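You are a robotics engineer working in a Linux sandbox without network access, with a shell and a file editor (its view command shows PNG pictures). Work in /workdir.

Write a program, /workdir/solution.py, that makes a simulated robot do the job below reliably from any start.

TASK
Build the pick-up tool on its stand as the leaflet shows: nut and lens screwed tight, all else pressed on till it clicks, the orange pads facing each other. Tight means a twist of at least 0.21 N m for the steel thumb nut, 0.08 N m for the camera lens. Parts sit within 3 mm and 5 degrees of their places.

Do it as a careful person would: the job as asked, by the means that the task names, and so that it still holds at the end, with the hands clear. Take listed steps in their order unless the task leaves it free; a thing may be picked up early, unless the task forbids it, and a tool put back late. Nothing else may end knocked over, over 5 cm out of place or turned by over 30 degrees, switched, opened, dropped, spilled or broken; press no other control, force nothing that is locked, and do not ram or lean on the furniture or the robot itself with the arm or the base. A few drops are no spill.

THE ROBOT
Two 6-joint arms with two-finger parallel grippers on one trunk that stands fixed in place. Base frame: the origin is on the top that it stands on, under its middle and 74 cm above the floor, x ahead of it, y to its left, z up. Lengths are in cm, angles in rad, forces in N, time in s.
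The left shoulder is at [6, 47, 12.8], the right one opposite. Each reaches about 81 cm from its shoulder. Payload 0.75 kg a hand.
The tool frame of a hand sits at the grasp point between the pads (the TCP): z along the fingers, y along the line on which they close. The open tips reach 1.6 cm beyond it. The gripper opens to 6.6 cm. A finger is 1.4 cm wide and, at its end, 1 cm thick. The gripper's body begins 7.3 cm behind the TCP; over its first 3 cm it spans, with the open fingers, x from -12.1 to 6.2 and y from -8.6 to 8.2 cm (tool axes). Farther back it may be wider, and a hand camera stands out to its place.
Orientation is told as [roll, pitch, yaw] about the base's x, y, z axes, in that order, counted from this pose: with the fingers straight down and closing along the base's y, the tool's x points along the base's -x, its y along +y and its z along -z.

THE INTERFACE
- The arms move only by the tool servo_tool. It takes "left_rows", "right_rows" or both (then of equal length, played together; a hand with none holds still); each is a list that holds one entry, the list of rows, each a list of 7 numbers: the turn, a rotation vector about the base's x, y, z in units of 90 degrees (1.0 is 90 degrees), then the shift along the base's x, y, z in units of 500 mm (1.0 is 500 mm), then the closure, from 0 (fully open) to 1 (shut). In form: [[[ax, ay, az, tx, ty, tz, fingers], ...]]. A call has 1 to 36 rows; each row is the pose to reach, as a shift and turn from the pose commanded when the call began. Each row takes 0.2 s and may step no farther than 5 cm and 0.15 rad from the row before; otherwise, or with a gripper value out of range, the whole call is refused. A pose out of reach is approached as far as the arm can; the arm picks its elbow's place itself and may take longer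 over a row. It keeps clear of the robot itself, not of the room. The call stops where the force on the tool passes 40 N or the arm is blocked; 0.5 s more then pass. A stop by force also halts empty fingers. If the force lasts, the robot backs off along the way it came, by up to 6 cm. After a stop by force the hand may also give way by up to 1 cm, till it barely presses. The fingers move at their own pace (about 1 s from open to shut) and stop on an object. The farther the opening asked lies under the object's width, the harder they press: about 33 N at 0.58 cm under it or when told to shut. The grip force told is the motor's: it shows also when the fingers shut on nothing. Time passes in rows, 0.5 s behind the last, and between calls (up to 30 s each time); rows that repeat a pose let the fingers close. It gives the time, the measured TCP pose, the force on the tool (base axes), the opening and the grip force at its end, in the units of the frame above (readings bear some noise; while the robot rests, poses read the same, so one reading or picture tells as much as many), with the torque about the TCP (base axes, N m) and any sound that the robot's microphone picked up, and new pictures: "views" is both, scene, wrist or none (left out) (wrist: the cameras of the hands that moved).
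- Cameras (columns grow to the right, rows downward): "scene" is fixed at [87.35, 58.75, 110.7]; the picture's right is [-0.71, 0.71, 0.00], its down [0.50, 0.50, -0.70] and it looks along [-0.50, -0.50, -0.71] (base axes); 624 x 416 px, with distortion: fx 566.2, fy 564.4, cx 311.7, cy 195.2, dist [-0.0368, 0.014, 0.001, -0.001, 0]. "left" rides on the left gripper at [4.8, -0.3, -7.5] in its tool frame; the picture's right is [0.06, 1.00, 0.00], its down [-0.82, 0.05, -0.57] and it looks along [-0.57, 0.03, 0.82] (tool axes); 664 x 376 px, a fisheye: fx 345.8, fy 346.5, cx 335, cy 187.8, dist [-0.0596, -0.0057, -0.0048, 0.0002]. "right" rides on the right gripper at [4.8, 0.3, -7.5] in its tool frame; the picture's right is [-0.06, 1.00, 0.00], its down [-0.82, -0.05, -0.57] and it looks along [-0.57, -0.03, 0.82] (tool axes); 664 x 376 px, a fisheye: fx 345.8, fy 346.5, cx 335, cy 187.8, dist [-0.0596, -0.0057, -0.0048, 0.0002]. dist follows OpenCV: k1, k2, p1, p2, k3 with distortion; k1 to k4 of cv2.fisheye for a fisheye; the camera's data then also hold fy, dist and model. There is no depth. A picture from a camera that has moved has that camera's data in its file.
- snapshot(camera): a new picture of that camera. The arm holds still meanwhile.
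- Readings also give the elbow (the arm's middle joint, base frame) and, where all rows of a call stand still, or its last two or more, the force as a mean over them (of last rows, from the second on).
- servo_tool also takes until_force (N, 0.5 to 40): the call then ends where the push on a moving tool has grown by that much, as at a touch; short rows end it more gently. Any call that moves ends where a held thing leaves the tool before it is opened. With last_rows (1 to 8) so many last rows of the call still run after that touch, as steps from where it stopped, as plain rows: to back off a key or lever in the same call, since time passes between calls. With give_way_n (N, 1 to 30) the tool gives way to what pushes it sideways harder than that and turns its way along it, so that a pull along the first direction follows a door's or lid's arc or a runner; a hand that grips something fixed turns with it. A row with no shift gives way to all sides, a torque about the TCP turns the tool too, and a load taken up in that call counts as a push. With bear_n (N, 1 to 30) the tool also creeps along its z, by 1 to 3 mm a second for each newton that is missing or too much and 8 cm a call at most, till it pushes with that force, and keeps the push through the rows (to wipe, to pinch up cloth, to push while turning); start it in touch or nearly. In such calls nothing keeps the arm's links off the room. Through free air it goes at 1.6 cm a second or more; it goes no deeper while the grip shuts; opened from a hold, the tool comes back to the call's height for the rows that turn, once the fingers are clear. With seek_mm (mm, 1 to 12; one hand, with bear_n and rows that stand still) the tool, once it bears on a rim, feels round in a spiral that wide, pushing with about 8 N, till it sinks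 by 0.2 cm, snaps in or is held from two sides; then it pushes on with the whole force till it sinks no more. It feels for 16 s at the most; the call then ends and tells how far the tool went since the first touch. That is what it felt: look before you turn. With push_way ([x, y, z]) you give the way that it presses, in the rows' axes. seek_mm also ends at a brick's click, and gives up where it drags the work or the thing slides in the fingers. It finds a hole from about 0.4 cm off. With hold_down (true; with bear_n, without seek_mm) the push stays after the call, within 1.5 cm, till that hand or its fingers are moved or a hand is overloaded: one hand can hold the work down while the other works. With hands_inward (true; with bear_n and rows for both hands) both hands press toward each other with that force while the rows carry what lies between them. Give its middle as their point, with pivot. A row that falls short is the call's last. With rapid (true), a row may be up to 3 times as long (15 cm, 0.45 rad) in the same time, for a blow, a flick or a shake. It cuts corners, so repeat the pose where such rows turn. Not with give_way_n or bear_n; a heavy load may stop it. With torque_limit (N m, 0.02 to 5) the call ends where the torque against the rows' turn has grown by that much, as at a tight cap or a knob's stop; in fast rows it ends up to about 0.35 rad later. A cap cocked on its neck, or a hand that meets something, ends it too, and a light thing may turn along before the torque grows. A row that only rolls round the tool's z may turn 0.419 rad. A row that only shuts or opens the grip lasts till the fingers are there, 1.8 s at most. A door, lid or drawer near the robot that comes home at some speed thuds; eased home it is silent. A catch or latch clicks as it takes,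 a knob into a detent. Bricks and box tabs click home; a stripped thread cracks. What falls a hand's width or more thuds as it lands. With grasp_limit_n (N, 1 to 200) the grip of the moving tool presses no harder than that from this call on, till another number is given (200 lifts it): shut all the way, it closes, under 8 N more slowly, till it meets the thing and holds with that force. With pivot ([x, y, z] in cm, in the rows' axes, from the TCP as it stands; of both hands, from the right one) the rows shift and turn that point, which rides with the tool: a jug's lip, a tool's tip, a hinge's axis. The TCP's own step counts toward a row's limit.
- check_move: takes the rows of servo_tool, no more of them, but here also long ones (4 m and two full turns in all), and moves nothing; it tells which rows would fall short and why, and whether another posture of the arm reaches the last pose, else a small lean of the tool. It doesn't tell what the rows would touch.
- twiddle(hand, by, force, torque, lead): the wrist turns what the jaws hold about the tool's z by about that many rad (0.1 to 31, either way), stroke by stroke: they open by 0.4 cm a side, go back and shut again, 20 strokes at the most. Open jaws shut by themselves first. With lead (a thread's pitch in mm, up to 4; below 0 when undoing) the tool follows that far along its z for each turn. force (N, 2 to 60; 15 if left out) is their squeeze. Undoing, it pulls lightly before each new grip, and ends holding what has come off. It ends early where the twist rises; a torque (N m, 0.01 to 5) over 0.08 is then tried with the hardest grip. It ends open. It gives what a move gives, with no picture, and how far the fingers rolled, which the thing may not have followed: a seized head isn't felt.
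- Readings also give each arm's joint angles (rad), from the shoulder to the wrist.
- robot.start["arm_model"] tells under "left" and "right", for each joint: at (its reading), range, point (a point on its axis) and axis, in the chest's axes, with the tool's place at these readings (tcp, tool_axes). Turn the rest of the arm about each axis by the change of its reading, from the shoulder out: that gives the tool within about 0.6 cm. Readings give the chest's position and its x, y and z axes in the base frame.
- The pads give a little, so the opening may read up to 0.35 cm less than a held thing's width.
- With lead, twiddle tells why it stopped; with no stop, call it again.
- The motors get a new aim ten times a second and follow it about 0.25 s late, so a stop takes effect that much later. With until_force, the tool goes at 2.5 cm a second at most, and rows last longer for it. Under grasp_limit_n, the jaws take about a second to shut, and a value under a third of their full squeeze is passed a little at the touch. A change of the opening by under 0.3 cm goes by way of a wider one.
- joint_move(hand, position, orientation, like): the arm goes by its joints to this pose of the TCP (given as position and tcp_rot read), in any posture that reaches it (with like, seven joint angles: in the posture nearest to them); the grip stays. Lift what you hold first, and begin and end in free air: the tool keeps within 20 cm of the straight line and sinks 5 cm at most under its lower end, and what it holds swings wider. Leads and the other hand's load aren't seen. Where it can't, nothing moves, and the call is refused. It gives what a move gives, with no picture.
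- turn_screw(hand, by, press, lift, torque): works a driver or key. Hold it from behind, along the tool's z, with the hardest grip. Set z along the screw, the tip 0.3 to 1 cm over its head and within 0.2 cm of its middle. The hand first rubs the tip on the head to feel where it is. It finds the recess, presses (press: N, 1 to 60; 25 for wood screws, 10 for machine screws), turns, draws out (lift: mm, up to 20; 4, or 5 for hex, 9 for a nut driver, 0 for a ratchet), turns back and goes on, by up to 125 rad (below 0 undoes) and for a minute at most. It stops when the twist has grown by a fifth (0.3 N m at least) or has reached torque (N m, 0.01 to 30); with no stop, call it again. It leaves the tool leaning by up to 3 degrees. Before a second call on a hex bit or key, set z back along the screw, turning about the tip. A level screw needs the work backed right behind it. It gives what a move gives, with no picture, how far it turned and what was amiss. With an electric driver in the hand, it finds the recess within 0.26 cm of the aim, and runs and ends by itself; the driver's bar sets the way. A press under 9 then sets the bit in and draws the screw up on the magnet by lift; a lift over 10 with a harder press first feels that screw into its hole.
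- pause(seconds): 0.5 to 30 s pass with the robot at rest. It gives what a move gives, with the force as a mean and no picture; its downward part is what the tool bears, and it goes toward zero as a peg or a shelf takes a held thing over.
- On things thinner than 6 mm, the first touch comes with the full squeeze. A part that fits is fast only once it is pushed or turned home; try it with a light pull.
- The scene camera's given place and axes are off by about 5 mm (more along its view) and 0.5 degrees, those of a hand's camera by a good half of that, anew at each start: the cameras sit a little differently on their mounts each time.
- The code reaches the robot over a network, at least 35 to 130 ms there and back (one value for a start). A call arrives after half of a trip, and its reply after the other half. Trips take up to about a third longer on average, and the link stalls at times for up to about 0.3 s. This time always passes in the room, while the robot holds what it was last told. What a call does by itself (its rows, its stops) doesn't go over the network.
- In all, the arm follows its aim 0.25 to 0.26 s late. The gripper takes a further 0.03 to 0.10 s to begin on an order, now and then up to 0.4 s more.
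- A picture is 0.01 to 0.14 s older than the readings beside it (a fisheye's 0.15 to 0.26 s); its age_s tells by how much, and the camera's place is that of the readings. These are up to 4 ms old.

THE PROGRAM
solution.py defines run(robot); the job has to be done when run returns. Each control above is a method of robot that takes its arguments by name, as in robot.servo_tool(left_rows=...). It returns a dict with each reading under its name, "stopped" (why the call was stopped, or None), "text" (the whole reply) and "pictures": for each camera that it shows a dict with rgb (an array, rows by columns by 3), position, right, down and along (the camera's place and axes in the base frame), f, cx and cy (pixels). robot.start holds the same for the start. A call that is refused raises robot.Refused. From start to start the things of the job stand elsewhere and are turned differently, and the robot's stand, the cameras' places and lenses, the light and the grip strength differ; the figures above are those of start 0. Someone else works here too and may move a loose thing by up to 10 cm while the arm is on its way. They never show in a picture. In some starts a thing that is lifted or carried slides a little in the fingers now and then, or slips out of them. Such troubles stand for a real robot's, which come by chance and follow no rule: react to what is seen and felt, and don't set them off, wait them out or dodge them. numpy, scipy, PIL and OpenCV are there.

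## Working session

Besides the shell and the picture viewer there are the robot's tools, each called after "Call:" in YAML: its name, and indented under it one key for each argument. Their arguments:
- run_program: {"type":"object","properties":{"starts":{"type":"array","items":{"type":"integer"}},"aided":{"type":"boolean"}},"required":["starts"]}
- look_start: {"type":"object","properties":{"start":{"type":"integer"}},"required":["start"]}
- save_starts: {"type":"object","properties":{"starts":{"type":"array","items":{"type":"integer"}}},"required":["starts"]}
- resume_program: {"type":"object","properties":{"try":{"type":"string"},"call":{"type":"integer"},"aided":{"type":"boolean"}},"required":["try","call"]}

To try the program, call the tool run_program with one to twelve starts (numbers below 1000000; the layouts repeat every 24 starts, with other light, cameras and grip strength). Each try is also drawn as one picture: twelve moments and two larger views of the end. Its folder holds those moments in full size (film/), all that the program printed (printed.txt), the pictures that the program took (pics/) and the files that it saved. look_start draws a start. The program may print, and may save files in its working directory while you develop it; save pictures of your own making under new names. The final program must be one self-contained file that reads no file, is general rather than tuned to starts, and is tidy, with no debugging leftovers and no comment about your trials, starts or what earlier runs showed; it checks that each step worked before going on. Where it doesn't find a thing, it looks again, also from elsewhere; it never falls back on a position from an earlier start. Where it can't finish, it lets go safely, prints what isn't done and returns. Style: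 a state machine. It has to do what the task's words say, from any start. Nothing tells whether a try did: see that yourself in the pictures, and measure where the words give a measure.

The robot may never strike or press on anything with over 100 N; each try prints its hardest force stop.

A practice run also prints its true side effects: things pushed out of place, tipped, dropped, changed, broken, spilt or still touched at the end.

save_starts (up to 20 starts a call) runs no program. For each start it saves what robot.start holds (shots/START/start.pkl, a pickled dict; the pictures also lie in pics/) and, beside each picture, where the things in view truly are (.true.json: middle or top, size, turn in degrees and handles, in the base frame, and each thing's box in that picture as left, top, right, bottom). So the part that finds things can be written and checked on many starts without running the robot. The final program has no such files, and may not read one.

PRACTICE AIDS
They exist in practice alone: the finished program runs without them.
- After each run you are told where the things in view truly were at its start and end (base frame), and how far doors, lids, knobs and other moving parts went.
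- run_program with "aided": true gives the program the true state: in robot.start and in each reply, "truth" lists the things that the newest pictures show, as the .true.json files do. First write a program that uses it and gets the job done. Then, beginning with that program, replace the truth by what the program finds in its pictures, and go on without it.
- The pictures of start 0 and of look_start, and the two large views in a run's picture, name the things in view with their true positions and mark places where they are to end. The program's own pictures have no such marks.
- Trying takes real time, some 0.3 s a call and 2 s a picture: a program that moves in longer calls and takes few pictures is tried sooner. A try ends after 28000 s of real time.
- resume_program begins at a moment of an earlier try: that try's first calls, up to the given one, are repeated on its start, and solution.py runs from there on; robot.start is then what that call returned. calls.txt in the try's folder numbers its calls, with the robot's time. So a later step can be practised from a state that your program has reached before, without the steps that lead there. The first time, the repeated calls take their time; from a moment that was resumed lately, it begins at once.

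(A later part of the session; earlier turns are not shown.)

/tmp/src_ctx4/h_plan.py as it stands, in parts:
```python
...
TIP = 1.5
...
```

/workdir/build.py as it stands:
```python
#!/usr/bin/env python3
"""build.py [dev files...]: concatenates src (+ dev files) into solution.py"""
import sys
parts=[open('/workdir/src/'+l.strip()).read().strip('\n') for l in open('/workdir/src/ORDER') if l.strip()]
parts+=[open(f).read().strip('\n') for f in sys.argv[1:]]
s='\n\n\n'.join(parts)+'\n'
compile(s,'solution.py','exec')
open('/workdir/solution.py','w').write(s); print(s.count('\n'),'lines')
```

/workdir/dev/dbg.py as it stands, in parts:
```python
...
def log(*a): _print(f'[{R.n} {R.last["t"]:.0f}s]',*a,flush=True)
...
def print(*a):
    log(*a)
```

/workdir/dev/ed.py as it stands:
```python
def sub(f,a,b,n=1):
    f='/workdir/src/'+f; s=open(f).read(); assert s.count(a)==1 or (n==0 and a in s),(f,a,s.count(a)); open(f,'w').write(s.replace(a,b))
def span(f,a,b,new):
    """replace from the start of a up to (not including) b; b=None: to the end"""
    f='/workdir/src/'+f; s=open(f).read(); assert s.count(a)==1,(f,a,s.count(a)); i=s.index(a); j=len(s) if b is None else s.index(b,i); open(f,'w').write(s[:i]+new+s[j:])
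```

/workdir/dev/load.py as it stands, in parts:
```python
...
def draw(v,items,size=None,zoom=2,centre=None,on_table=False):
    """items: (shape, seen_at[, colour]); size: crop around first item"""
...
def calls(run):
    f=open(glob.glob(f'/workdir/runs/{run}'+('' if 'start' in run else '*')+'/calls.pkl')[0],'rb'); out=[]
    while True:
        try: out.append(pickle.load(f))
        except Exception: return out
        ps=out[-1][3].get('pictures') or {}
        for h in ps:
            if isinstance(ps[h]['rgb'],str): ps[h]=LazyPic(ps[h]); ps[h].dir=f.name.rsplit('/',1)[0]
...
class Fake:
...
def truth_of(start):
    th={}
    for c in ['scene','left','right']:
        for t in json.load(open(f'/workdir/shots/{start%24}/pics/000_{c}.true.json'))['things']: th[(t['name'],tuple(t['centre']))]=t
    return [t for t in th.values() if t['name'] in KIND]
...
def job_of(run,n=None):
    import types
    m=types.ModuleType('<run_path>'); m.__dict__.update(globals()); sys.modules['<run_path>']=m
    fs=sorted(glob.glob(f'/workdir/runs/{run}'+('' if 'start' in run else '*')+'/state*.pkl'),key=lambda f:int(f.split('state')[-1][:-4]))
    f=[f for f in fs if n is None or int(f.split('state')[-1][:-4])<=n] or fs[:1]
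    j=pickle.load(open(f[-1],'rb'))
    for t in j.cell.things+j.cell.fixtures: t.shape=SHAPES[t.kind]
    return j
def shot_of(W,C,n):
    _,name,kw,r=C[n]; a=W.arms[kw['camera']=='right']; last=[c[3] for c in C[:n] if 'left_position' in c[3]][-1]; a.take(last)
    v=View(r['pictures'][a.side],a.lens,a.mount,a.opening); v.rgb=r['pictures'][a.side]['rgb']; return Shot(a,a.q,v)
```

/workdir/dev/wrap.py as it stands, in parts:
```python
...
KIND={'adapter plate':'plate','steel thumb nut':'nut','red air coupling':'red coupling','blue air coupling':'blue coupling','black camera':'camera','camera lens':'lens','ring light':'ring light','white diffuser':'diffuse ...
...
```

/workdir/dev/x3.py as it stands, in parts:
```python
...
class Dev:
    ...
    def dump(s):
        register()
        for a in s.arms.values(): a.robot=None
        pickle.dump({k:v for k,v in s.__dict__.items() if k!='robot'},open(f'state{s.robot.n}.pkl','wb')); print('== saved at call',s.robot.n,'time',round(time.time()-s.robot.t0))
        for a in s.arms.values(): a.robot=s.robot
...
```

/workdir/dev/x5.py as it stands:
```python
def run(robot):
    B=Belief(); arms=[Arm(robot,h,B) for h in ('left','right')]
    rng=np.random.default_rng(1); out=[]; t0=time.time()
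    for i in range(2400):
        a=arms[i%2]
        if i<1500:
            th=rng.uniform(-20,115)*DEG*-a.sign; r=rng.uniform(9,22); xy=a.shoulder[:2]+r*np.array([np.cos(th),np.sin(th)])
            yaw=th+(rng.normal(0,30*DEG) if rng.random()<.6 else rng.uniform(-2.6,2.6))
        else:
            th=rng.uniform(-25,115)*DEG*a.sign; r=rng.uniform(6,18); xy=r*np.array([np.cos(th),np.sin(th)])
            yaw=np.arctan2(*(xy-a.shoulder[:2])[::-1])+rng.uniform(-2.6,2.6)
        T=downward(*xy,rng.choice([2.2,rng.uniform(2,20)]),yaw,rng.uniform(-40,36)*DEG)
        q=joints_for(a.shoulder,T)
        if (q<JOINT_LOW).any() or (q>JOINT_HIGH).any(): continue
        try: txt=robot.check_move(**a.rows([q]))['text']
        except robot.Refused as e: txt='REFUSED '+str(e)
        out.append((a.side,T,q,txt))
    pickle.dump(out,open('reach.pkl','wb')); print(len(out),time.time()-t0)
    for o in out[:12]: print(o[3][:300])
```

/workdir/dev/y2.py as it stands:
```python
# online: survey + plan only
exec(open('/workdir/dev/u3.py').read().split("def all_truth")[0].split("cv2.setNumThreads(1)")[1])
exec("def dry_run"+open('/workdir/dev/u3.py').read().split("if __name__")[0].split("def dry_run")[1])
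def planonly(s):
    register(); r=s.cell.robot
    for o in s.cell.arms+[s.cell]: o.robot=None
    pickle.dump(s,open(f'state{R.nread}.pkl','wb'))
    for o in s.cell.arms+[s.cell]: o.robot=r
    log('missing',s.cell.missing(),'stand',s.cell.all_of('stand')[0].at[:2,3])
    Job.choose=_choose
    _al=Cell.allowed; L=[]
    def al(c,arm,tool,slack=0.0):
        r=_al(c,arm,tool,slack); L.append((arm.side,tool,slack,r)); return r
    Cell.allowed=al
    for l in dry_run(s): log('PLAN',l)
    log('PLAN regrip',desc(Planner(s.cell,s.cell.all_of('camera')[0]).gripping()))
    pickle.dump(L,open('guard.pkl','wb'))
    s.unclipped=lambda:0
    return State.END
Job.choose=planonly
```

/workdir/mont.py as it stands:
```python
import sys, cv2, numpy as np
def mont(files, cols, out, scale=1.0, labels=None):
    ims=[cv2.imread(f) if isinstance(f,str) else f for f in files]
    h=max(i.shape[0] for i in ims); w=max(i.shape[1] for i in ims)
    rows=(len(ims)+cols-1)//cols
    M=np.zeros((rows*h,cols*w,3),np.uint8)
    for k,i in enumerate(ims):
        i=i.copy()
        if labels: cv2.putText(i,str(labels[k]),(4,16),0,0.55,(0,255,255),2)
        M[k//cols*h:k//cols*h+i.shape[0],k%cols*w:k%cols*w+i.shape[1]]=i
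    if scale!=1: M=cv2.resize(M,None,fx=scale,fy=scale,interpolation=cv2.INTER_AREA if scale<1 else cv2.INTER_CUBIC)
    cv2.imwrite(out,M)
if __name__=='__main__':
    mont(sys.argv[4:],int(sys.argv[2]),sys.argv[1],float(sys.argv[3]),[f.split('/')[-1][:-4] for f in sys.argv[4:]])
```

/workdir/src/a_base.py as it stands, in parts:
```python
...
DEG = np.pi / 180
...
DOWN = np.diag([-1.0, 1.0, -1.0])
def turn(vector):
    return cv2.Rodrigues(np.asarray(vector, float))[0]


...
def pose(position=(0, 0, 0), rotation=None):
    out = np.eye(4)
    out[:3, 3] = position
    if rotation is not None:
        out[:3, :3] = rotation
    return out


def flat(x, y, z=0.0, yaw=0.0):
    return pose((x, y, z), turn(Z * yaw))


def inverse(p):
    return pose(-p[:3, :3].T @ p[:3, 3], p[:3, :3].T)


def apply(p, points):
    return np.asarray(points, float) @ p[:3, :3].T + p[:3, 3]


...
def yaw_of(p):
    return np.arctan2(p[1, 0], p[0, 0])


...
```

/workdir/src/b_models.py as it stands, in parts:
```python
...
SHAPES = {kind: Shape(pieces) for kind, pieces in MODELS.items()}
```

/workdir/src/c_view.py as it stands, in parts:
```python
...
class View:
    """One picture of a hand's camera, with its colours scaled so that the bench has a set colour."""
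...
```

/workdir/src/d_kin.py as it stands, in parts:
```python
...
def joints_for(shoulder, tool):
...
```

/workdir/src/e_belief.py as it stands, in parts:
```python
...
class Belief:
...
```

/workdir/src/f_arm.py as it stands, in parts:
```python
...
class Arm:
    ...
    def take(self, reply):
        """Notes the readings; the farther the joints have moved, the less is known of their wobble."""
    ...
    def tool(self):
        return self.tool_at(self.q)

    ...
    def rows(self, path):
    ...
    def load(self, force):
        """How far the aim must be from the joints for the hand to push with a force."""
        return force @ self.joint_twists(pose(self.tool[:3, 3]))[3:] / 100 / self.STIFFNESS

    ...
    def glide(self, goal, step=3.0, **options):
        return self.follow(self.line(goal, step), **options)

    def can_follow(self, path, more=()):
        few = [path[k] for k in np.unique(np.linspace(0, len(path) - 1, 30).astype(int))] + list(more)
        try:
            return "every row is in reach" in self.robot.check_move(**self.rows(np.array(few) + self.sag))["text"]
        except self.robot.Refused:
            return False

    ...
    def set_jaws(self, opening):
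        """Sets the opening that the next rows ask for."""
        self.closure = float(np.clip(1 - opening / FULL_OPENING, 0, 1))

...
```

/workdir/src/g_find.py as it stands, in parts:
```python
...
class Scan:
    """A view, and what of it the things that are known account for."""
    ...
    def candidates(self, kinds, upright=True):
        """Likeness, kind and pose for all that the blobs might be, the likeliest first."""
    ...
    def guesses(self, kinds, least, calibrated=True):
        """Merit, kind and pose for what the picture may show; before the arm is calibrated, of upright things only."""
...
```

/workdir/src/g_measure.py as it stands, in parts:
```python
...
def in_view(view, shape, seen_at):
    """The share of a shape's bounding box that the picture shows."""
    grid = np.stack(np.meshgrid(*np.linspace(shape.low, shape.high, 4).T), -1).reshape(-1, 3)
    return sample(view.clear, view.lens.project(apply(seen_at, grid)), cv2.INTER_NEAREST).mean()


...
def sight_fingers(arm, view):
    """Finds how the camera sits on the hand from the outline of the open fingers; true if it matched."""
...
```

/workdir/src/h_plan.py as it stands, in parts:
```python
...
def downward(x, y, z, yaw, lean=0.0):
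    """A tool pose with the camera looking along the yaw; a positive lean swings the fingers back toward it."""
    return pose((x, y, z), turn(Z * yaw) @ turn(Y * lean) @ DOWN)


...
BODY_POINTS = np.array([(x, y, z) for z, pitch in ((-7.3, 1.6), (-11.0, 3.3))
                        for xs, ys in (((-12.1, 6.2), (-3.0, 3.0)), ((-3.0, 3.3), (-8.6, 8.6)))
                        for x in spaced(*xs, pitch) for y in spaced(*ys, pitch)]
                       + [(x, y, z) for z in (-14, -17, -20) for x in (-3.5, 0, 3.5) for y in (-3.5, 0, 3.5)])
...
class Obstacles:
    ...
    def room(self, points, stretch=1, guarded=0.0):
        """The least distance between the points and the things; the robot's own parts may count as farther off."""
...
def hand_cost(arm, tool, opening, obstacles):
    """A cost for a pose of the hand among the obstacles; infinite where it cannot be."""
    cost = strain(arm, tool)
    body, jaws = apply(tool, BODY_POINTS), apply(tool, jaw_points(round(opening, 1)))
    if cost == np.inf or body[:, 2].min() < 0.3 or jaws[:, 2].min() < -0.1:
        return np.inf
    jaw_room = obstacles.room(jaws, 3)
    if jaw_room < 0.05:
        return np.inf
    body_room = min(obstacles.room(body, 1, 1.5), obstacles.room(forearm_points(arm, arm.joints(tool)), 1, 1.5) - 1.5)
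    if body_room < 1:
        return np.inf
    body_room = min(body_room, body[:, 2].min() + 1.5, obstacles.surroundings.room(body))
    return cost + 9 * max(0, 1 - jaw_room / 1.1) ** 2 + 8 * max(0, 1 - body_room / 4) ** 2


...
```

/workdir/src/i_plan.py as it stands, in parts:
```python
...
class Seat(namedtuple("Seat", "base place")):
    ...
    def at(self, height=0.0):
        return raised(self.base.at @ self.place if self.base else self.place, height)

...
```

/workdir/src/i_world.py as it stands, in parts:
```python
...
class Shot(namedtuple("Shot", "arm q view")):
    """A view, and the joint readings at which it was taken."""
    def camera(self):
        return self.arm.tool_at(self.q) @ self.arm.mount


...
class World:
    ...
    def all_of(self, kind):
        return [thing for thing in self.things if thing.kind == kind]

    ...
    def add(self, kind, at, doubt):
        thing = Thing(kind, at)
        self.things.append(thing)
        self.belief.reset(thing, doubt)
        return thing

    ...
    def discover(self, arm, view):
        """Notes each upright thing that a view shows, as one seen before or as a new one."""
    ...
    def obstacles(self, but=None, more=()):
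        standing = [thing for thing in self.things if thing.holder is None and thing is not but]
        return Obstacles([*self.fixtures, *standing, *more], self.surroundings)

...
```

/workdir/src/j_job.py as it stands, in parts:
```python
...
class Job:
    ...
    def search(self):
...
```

```bash
cd /workdir; cat > dev/u5.py <<'EOF'
exec(open('/workdir/dev/load.py').read())
import re
for d in sorted(glob.glob(f'/workdir/runs/{sys.argv[1]}_start*'),key=lambda d:int(d.split('start')[1])):
    st=int(d.split('start')[1]); L=open(d+'/log.txt').read().split('\n')
    j=job_of(d.split('/')[-1],0); T=truth_of(st); errs=[]
    for t in T:
        c=[np.hypot(*(apply(th.at,(th.shape.low+th.shape.high)/2)[:2]-t['centre'][:2])) for th in j.cell.all_of(KIND[t['name']])]
        if not c or min(c)>.8: errs.append(f"{KIND[t['name']]}:{min(c,default=99):.1f}")
    print(st,st%24,[l.split('] ')[1] for l in L if 'missing' in l],errs,[l.split('] ',1)[1] for l in L if 'Trouble' in l or '  !' in l])
    P=[l.split('PLAN ')[1] for l in L if 'PLAN' in l]
    print('   ','; '.join(p for p in P if 'NONE' in p or 'MOVE' in p and 'regrip' not in p or 'absent' in p or (m:=re.search(r' [lr](\d+) ',p)) and int(m[1])>(19 if p[:3] in('cup','fin') else 11))[:600])
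EOF
python3 dev/u5.py 043
```

```text
24 0 ["SURVEY missing ['finger']", 'missing ['] [] []
    plat(13,0) r47 25/0>90/0 MOVE(16,-14) t0 drop0.0 49s; blue(36,2) l12 -44/-24>-165/-24 7s; fing(16,-14) r21 90/-12>90/-12 7s; diff(13,7) r12 180/12>180/12 6s
25 1 ["SURVEY missing ['stand']", 'missing ['] ['blue coupling:0.8', 'vacuum block:1.1', 'finger:0.8'] []
    
26 2 ["SURVEY missing ['plate', 'gripper body', 'ring light', 'stand']", 'missing ['] [] []
    
27 3 ["SURVEY missing ['gripper body', 'finger', 'stand']", 'missing ['] [] []
    fing(15,-36) NONE
28 4 ["SURVEY missing ['plate', 'stand']", 'missing ['] [] []
    fing(4,-32) r26 -120/-24>90/-24 90s
29 5 ["SURVEY missing ['stand']", 'missing ['] [] []
    plat(3,-12) r49 16/0>-30/0 MOVE(23,-3) t0 drop-0.0 63s; fing(23,-3) r20 150/-24>90/-24 20s
30 6 ["SURVEY missing ['stand']", 'missing ['] [] []
    fing(20,-42) r22 1/-0>0/-0 32s
31 7 ['SURVEY missing []', 'missing ['] [] []
    
32 8 ["SURVEY missing ['gripper body', 'finger', 'stand']", 'missing ['] [] []
    fing(32,-32) r27 2/-0>90/-1 24s; fing(26,-25) r21 14/24>120/-64 MOVE(26,0) t2 drop0.0 9s
33 9 ["SURVEY missing ['lens', 'cup', 'stand']", 'missing ['] [] []
    cup(7,-36) NONE
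34 10 ["SURVEY missing ['plate', 'stand']", 'missing ['] [] []
    lens(29,-11) l18 -70/-12>-90/-12 MOVE(26,20) t0 drop0.0 26s; fing(35,0) l30 -75/-36>-90/-36 30s
35 11 ['SURVEY missing []', 'missing ['] [] []
    plat(12,1) r50 143/-0>150/-0 MOVE(27,-26) t0 drop0.0 68s
```

```bash
cd /workdir && grep -h "SURVEY" runs/04[12]*/log.txt; grep -v " see " runs/043_start26/log.txt | head -20; cat > dev/u6.py <<'EOF'
exec(open('/workdir/dev/load.py').read())
cv2.setNumThreads(1)
def survey_offline(run,verbose=False):
    C=calls(run); W=World(Fake(C[0][3])); shots=[]; sighted=set()
    for n,name,kw,r in C[1:]:
        if 'left_position' in r:
            for a in W.arms: a.take(r)
        if name=='snapshot':
            a=W.arms[kw['camera']=='right']; p=r['pictures'][a.side]; v=View(p,a.lens,a.mount,a.opening); v.rgb=p['rgb']
            if a not in sighted and sight_fingers(a,v): sighted.add(a)
            if verbose:
                sc=Scan(v,a.tool@a.mount,W.surroundings)
                c=sc.candidates(verbose); g=sc.guesses(verbose,0.9,False)
                print(n,a.side,[(k[:4],round(float(l),2),at[:2,3].round()) for l,k,at in c[:4]],'|',[(k[:4],round(float(l),2),at[:3,3].round(1),round(yaw_of(at)/DEG)) for l,k,at in g])
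            W.discover(a,v); shots.append(Shot(a,a.q,v))
            if len(shots)==8: break
    return W,shots
if __name__=='__main__':
    W,shots=survey_offline(sys.argv[1],['stand','plate'])
    print([(t.kind,round(t.evidence,2),t.at[:2,3].round()) for t in W.things])
    cv2.imwrite('v/m.png',np.vstack([np.hstack([cv2.resize(s.view.rgb[::-1,::-1,::-1],None,fx=.6,fy=.6,interpolation=cv2.INTER_AREA) for s in shots[k:k+4]]) for k in (0,4)]))
EOF
python3 dev/u6.py 043_start26
```

```text
[28 62s] SURVEY missing ['finger']
[28 60s] SURVEY missing ['stand']
[28 64s] SURVEY missing ['gripper body', 'stand']
[28 62s] SURVEY missing ['stand']
[28 60s] SURVEY missing ['plate', 'stand']
[28 60s] SURVEY missing []
[28 64s] SURVEY missing ['lens', 'stand']
[28 57s] SURVEY missing []
[28 59s] SURVEY missing ['stand']
[28 61s] SURVEY missing ['stand']
[28 70s] SURVEY missing ['plate', 'gripper body', 'ring light', 'stand']
[28 70s]  guesses ['plate', 'gripper body', 'ring light', 'stand'] plat1.25(5,18,0.0,t0) stan1.23(13,-6,0.0,t0) ring1.19(17,24,-0.0,t0) ring1.19(17,24,-0.0,t0) grip1.16(1,-16,-0.1,t1) ring1.15(17,24,-0.1,t1)
[38 103s]  inspected plat1.35(5,18,0.0,t0) plat1.35(5,18,0.0,t0) plat1.35(5,18,-0.0,t0) plat1.35(5,18,-0.0,t0) plat1.35(5,18,-0.0,t1) plat1.21(5,18,-0.0,t0)
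[48 118s]  inspected stan1.27(13,-6,0.0,t0) stan1.27(13,-6,0.0,t1) stan1.15(13,-6,0.0,t0) stan1.14(13,-6,0.0,t1) stan1.01(13,-6,-0.0,t1) stan1.01(13,-6,-0.0,t1)
[58 131s]  inspected ring1.21(17,24,-0.0,t1) ring1.21(17,24,-0.0,t1) ring1.21(17,24,-0.0,t1) ring1.21(17,24,-0.0,t1) ring1.21(17,24,-0.0,t1) ring1.06(17,24,1.5,t177)
[68 146s]  inspected grip1.28(1,-16,-0.3,t1) grip1.28(1,-16,-0.3,t1) grip1.28(1,-16,-0.3,t1) grip1.28(1,-16,-0.3,t1) grip1.03(-1,-15,2.1,t92) grip1.00(-1,-15,2.5,t90)
[68 146s] missing [] stand [12.94 -6.01]
[186 152s] PLAN plat(4,18) l7 52/-0>59/-0 28s
[186 152s] PLAN nut(35,-1) r7 151/0>-1/0
[186 152s] PLAN blue(28,15) l6 22/-0>-1/0 6s
[186 152s] PLAN red (37,-11) r7 -172/12>-1/12
[186 152s] PLAN vacu(25,-2) r7 92/-0>89/-0
[186 152s] PLAN grip(1,-15) r7 -15/-1>89/-0
[186 152s] PLAN came(41,18) l7 -146/0>-1/0
[186 152s] PLAN lens(28,5) l7 -69/-0>-31/0
[186 152s] PLAN cup(9,-34) r15 67/12>-151/12 27s
[186 152s] PLAN cup(35,-40) r6 86/0>44/-0
[186 152s] PLAN fing(12,-22) r16 71/-24>89/-24 17s
[186 152s] PLAN fing(24,-39) r6 92/0>89/-0
[186 152s] PLAN ring(17,23) l7 -75/-0>-31/0
5 left [('plat', 0.81, array([ 3., 10.])), ('stan', 0.56, array([ 5., 12.]))] | [('plat', 1.0, array([ 2.9, 10.2,  0.4]), -103), ('plat', 0.93, array([ 2.7,  9.9, -1.6]), 77)]
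8 left [('plat', 0.9, array([ 5., 21.])), ('plat', 0.75, array([-13.,  37.])), ('stan', 0.75, array([ 8., 24.])), ('stan', 0.72, array([ 5., 23.]))] | [('plat', 1.03, array([ 4.1, 21.4,  0.3]), -100), ('plat', 1.01, array([ 3.9, 20.3,  0.7]), 80)]
11 left [('plat', 0.86, array([ 6., 18.])), ('plat', 0.86, array([ 6., 19.])), ('stan', 0.79, array([45., 14.])), ('plat', 0.73, array([27., 64.]))] | [('plat', 1.09, array([ 5. , 18.2,  0.7]), -97), ('plat', 0.97, array([ 5.4, 18.3, -0.1]), 88), ('plat', 1.09, array([ 5. , 18.2,  0.7]), -97), ('plat', 0.95, array([ 5.4, 18.4, -0.1]), 88)]
14 left [('plat', 0.85, array([ 6., 17.])), ('plat', 0.81, array([51.,  5.])), ('stan', 0.71, array([-4., -2.])), ('stan', 0.71, array([ 6., 17.]))] | [('plat', 0.94, array([ 5.3, 17.5, -0.9]), 77), ('plat', 1.15, array([ 5. , 18.4,  0.6]), -97)]
19 right [('stan', 0.93, array([13., -6.])), ('plat', 0.81, array([50., -5.])), ('stan', 0.72, array([-4.,  3.])), ('plat', 0.61, array([-5.,  1.]))] | [('stan', 1.21, array([12.9, -5.2, -0.5]), -89), ('stan', 1.13, array([12.9, -5.2, -0.6]), 91)]
22 right [('plat', 0.87, array([ 48., -20.])), ('plat', 0.86, array([ 52., -25.])), ('stan', 0.64, array([ 12., -31.])), ('stan', 0.64, array([ 12., -31.]))] | [('plat', 1.01, array([ 47.2, -19.9,   0.2]), 93), ('plat', 1.02, array([ 47.2, -19.7,  -0.7]), -88), ('plat', 1.07, array([ 51.9, -24.3,  -0.6]), 2), ('plat', 1.05, array([ 52. , -24.2,  -0.9]), -178)]
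25 right [('plat', 0.76, array([-13., -36.])), ('stan', 0.69, array([14., -9.])), ('stan', 0.63, array([24., -0.]))] | []
28 right [('stan', 0.89, array([12., -6.])), ('stan', 0.89, array([12., -6.])), ('plat', 0.85, array([ 47., -21.])), ('plat', 0.73, array([12., -2.]))] | [('stan', 0.97, array([12.6, -6. , -0.2]), 113), ('stan', 1.02, array([12.5, -6. , -0.5]), -68), ('stan', 0.97, array([12.6, -6. , -0.2]), 113), ('stan', 1.02, array([12.5, -6. , -0.5]), -68), ('plat', 0.97, array([ 46.9, -21.4,   0. ]), 88), ('plat', 1.0, array([ 46.7, -21. ,  -0.2]), -94)]
[('diffuser', np.float64(0.95), array([20., 14.])), ('red coupling', np.float64(1.71), array([ 37., -12.])), ('vacuum block', np.float64(0.78), array([25., -2.])), ('camera', np.float64(0.63), array([42., 19.])), ('blue coupling', np.float64(0.76), array([28., 16.])), ('nut', np.float64(0.95), array([35., -2.])), ('ring light', np.float64(0.24), array([17., 24.])), ('lens', np.float64(0.46), array([28.,  5.])), ('plate', np.float64(0.1), array([ 5., 18.])), ('rest', np.float64(0.59), array([ 14., -31.])), ('stand', np.float64(0.16), array([13., -6.])), ('finger', np.float64(0.59), array([ 12., -23.])), ('cup', np.float64(0.71), array([  9., -34.])), ('finger', np.float64(0.62), array([ 25., -40.])), ('gripper body', np.float64(0.1), array([  1., -16.])), ('cup', np.float64(0.59), array([ 36., -41.]))]
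```

```bash
cd /workdir && grep -ln "reach.pkl" dev/*.py; cat dev/x5.py | head -40; python3 - <<'EOF'
exec(open('/workdir/dev/load.py').read())
C=calls('043_start33'); n=0
for c in C:
    if c[1]=='check_move' and 'every row' not in c[3]['text']:
        n+=1
        if n%12==1: print(c[0],c[3]['text'][:600].replace('\n',' | '))
L=pickle.load(open('runs/043_start27/guard.pkl','rb'))
print([(s[0],T[:3,3].round(1).tolist(),round(yaw_of(T@pose((0,0,0),DOWN))/DEG),round(np.degrees(np.arcsin(T[2,0]))),sl) for s,T,sl,r in L if not r])
j=job_of('043_start27',0); print([ (t.at[:3,3],t.at[:3,2],t.at[:3,0]) for t in j.cell.all_of('finger')])
EOF
```

```text
dev/t16.py
dev/t17.py
dev/x5.py
def run(robot):
    B=Belief(); arms=[Arm(robot,h,B) for h in ('left','right')]
    rng=np.random.default_rng(1); out=[]; t0=time.time()
    for i in range(2400):
        a=arms[i%2]
        if i<1500:
            th=rng.uniform(-20,115)*DEG*-a.sign; r=rng.uniform(9,22); xy=a.shoulder[:2]+r*np.array([np.cos(th),np.sin(th)])
            yaw=th+(rng.normal(0,30*DEG) if rng.random()<.6 else rng.uniform(-2.6,2.6))
        else:
            th=rng.uniform(-25,115)*DEG*a.sign; r=rng.uniform(6,18); xy=r*np.array([np.cos(th),np.sin(th)])
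            yaw=np.arctan2(*(xy-a.shoulder[:2])[::-1])+rng.uniform(-2.6,2.6)
        T=downward(*xy,rng.choice([2.2,rng.uniform(2,20)]),yaw,rng.uniform(-40,36)*DEG)
        q=joints_for(a.shoulder,T)
        if (q<JOINT_LOW).any() or (q>JOINT_HIGH).any(): continue
        try: txt=robot.check_move(**a.rows([q]))['text']
        except robot.Refused as e: txt='REFUSED '+str(e)
        out.append((a.side,T,q,txt))
    pickle.dump(out,open('reach.pkl','wb')); print(len(out),time.time()-t0)
    for o in out[:12]: print(o[3][:300])
[('r', [19.3, -42.0, 3.1], 43, 12, 0.7), ('r', [19.2, -42.1, 3.1], 43, 0, 0.0)]
[(array([32.51, -5.89,  0.  ]), array([-0., -0.,  1.]), array([-0.7 , -0.71, -0.  ])), (array([ 15.17, -36.  ,   0.48]), array([-0.95, -0.29,  0.1 ]), array([-0.1 , -0.03, -0.99]))]
```

```bash
cd /workdir && python3 - <<'EOF'
exec(open('/workdir/dev/load.py').read())
ims=[]
for run,kind in (('043_start27','finger'),('043_start33','cup')):
    j=job_of(run,0); C=calls(run); W=j.cell
    t=min(W.all_of(kind),key=lambda t:np.hypot(t.at[0,3]-6,t.at[1,3]+47)); print(t.at[:3,3])
    best=[]
    for c in C:
        if c[1]=='snapshot' and c[2]['camera']=='right':
            s=shot_of(W,C,c[0]); sa=inverse(s.camera())@t.at
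            if in_view(s.view,t.shape,sa)>.9: best.append((np.linalg.norm(sa[:3,3]),c[0],s))
    best.sort(key=lambda b:b[0])
    for d,n,s in best[:2]:
        cam=inverse(s.camera())
        ims.append(draw(s.view,[(t.shape,cam@t.at),(SHAPES['arm base'],cam@flat(6,-47),(0,255,0))],zoom=1.15))
cv2.imwrite('v/m.png',np.vstack([np.hstack(ims[:2]),np.hstack(ims[2:])]))
EOF
```

```text
[ 15.17 -36.     0.48]
[  7.11 -36.14   0.  ]
```

View /workdir/v/m.png

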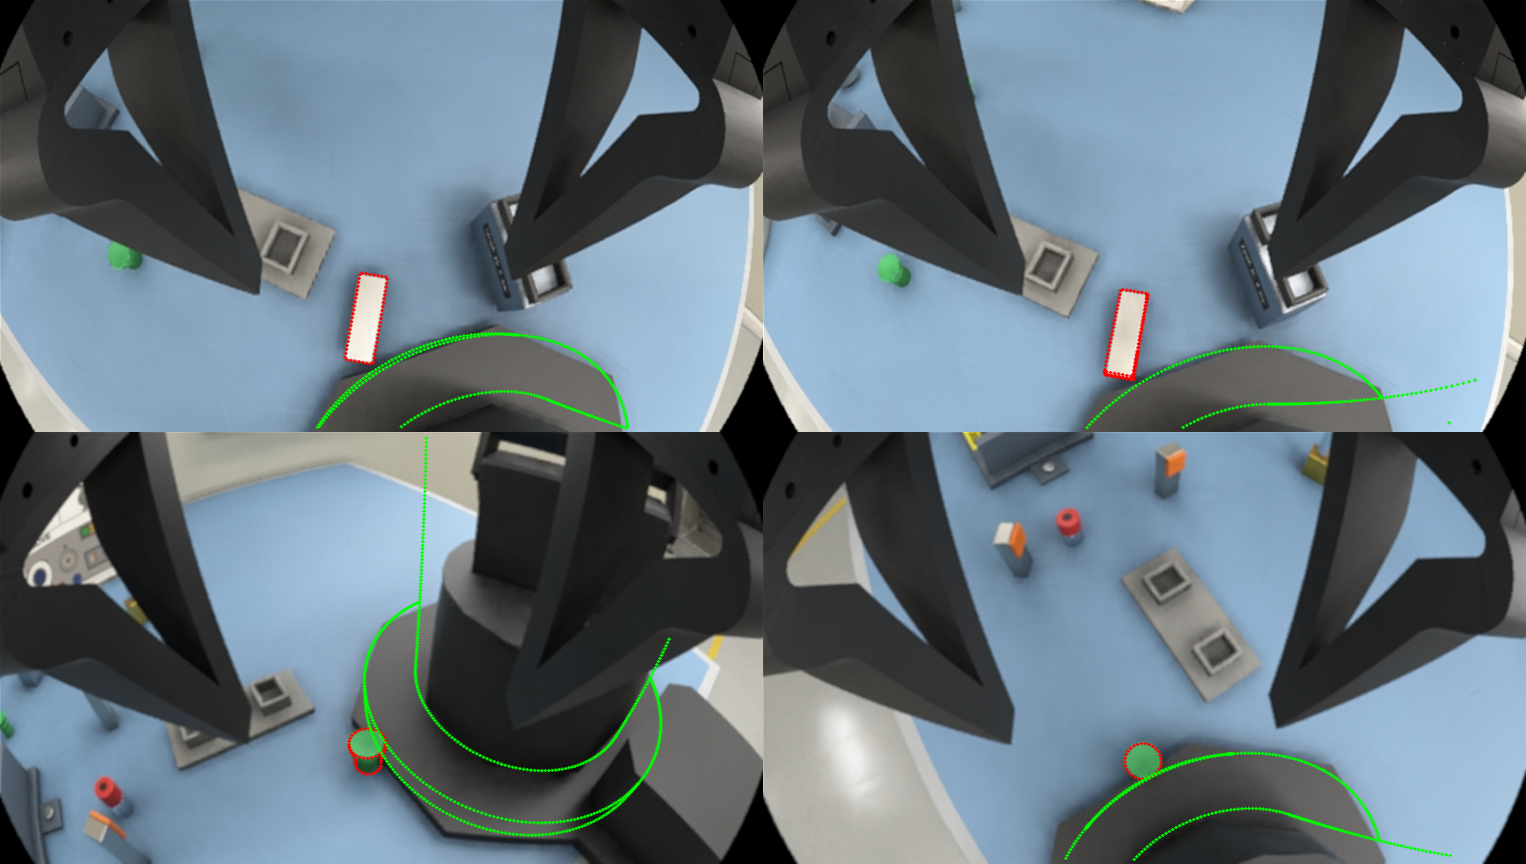

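```bash
cd /workdir && python3 - <<'EOF'
exec(open('/workdir/dev/ed.py').read())
sub('h_plan.py','jaw_room = obstacles.room(jaws, 3)','jaw_room = obstacles.room(jaws, 3, 1.5)')
EOF
cat > dev/y3.py <<'EOF'
_run=run
def run(robot):
    if not os.getcwd().endswith('start57'): return _run(robot)
    B=Belief(); a=Arm(robot,'right',B); out=[]; th=81*DEG
    a.set_jaws(2.9)
    a.glide(downward(*(a.shoulder[:2]+20*np.array([np.cos(th),np.sin(th)])),18,th,15*DEG),holds=2)
    for r,h,dy,lean,roll in product((10.4,10.9,11.4,11.9),(0.9,1.6),range(-90,271,30),range(-60,61,15),(0,-25,25)):
        if roll and (abs(dy)!=90 or r>11): continue
        xy=a.shoulder[:2]+r*np.array([np.cos(th),np.sin(th)])
        T=downward(*xy,h,th+dy*DEG,lean*DEG)@pose(rotation=turn(X*roll*DEG))@flat(0,0,-TIP+.3)
        q=joints_for(a.shoulder,T)
        if q[2]>3.0 or q[4]>2.25 or apply(T,BODY_POINTS)[:,2].min()<0: continue
        try: txt=robot.check_move(**a.rows([q]))['text']
        except robot.Refused as e: txt='REFUSED '+str(e)
        out.append(((r,h,dy,lean,roll),q,txt))
    pickle.dump(out,open('reach.pkl','wb'))
EOF
python3 build.py dev/wrap.py dev/dbg.py dev/quiet.py dev/y2.py dev/y3.py
```

```text
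2433 lines
```

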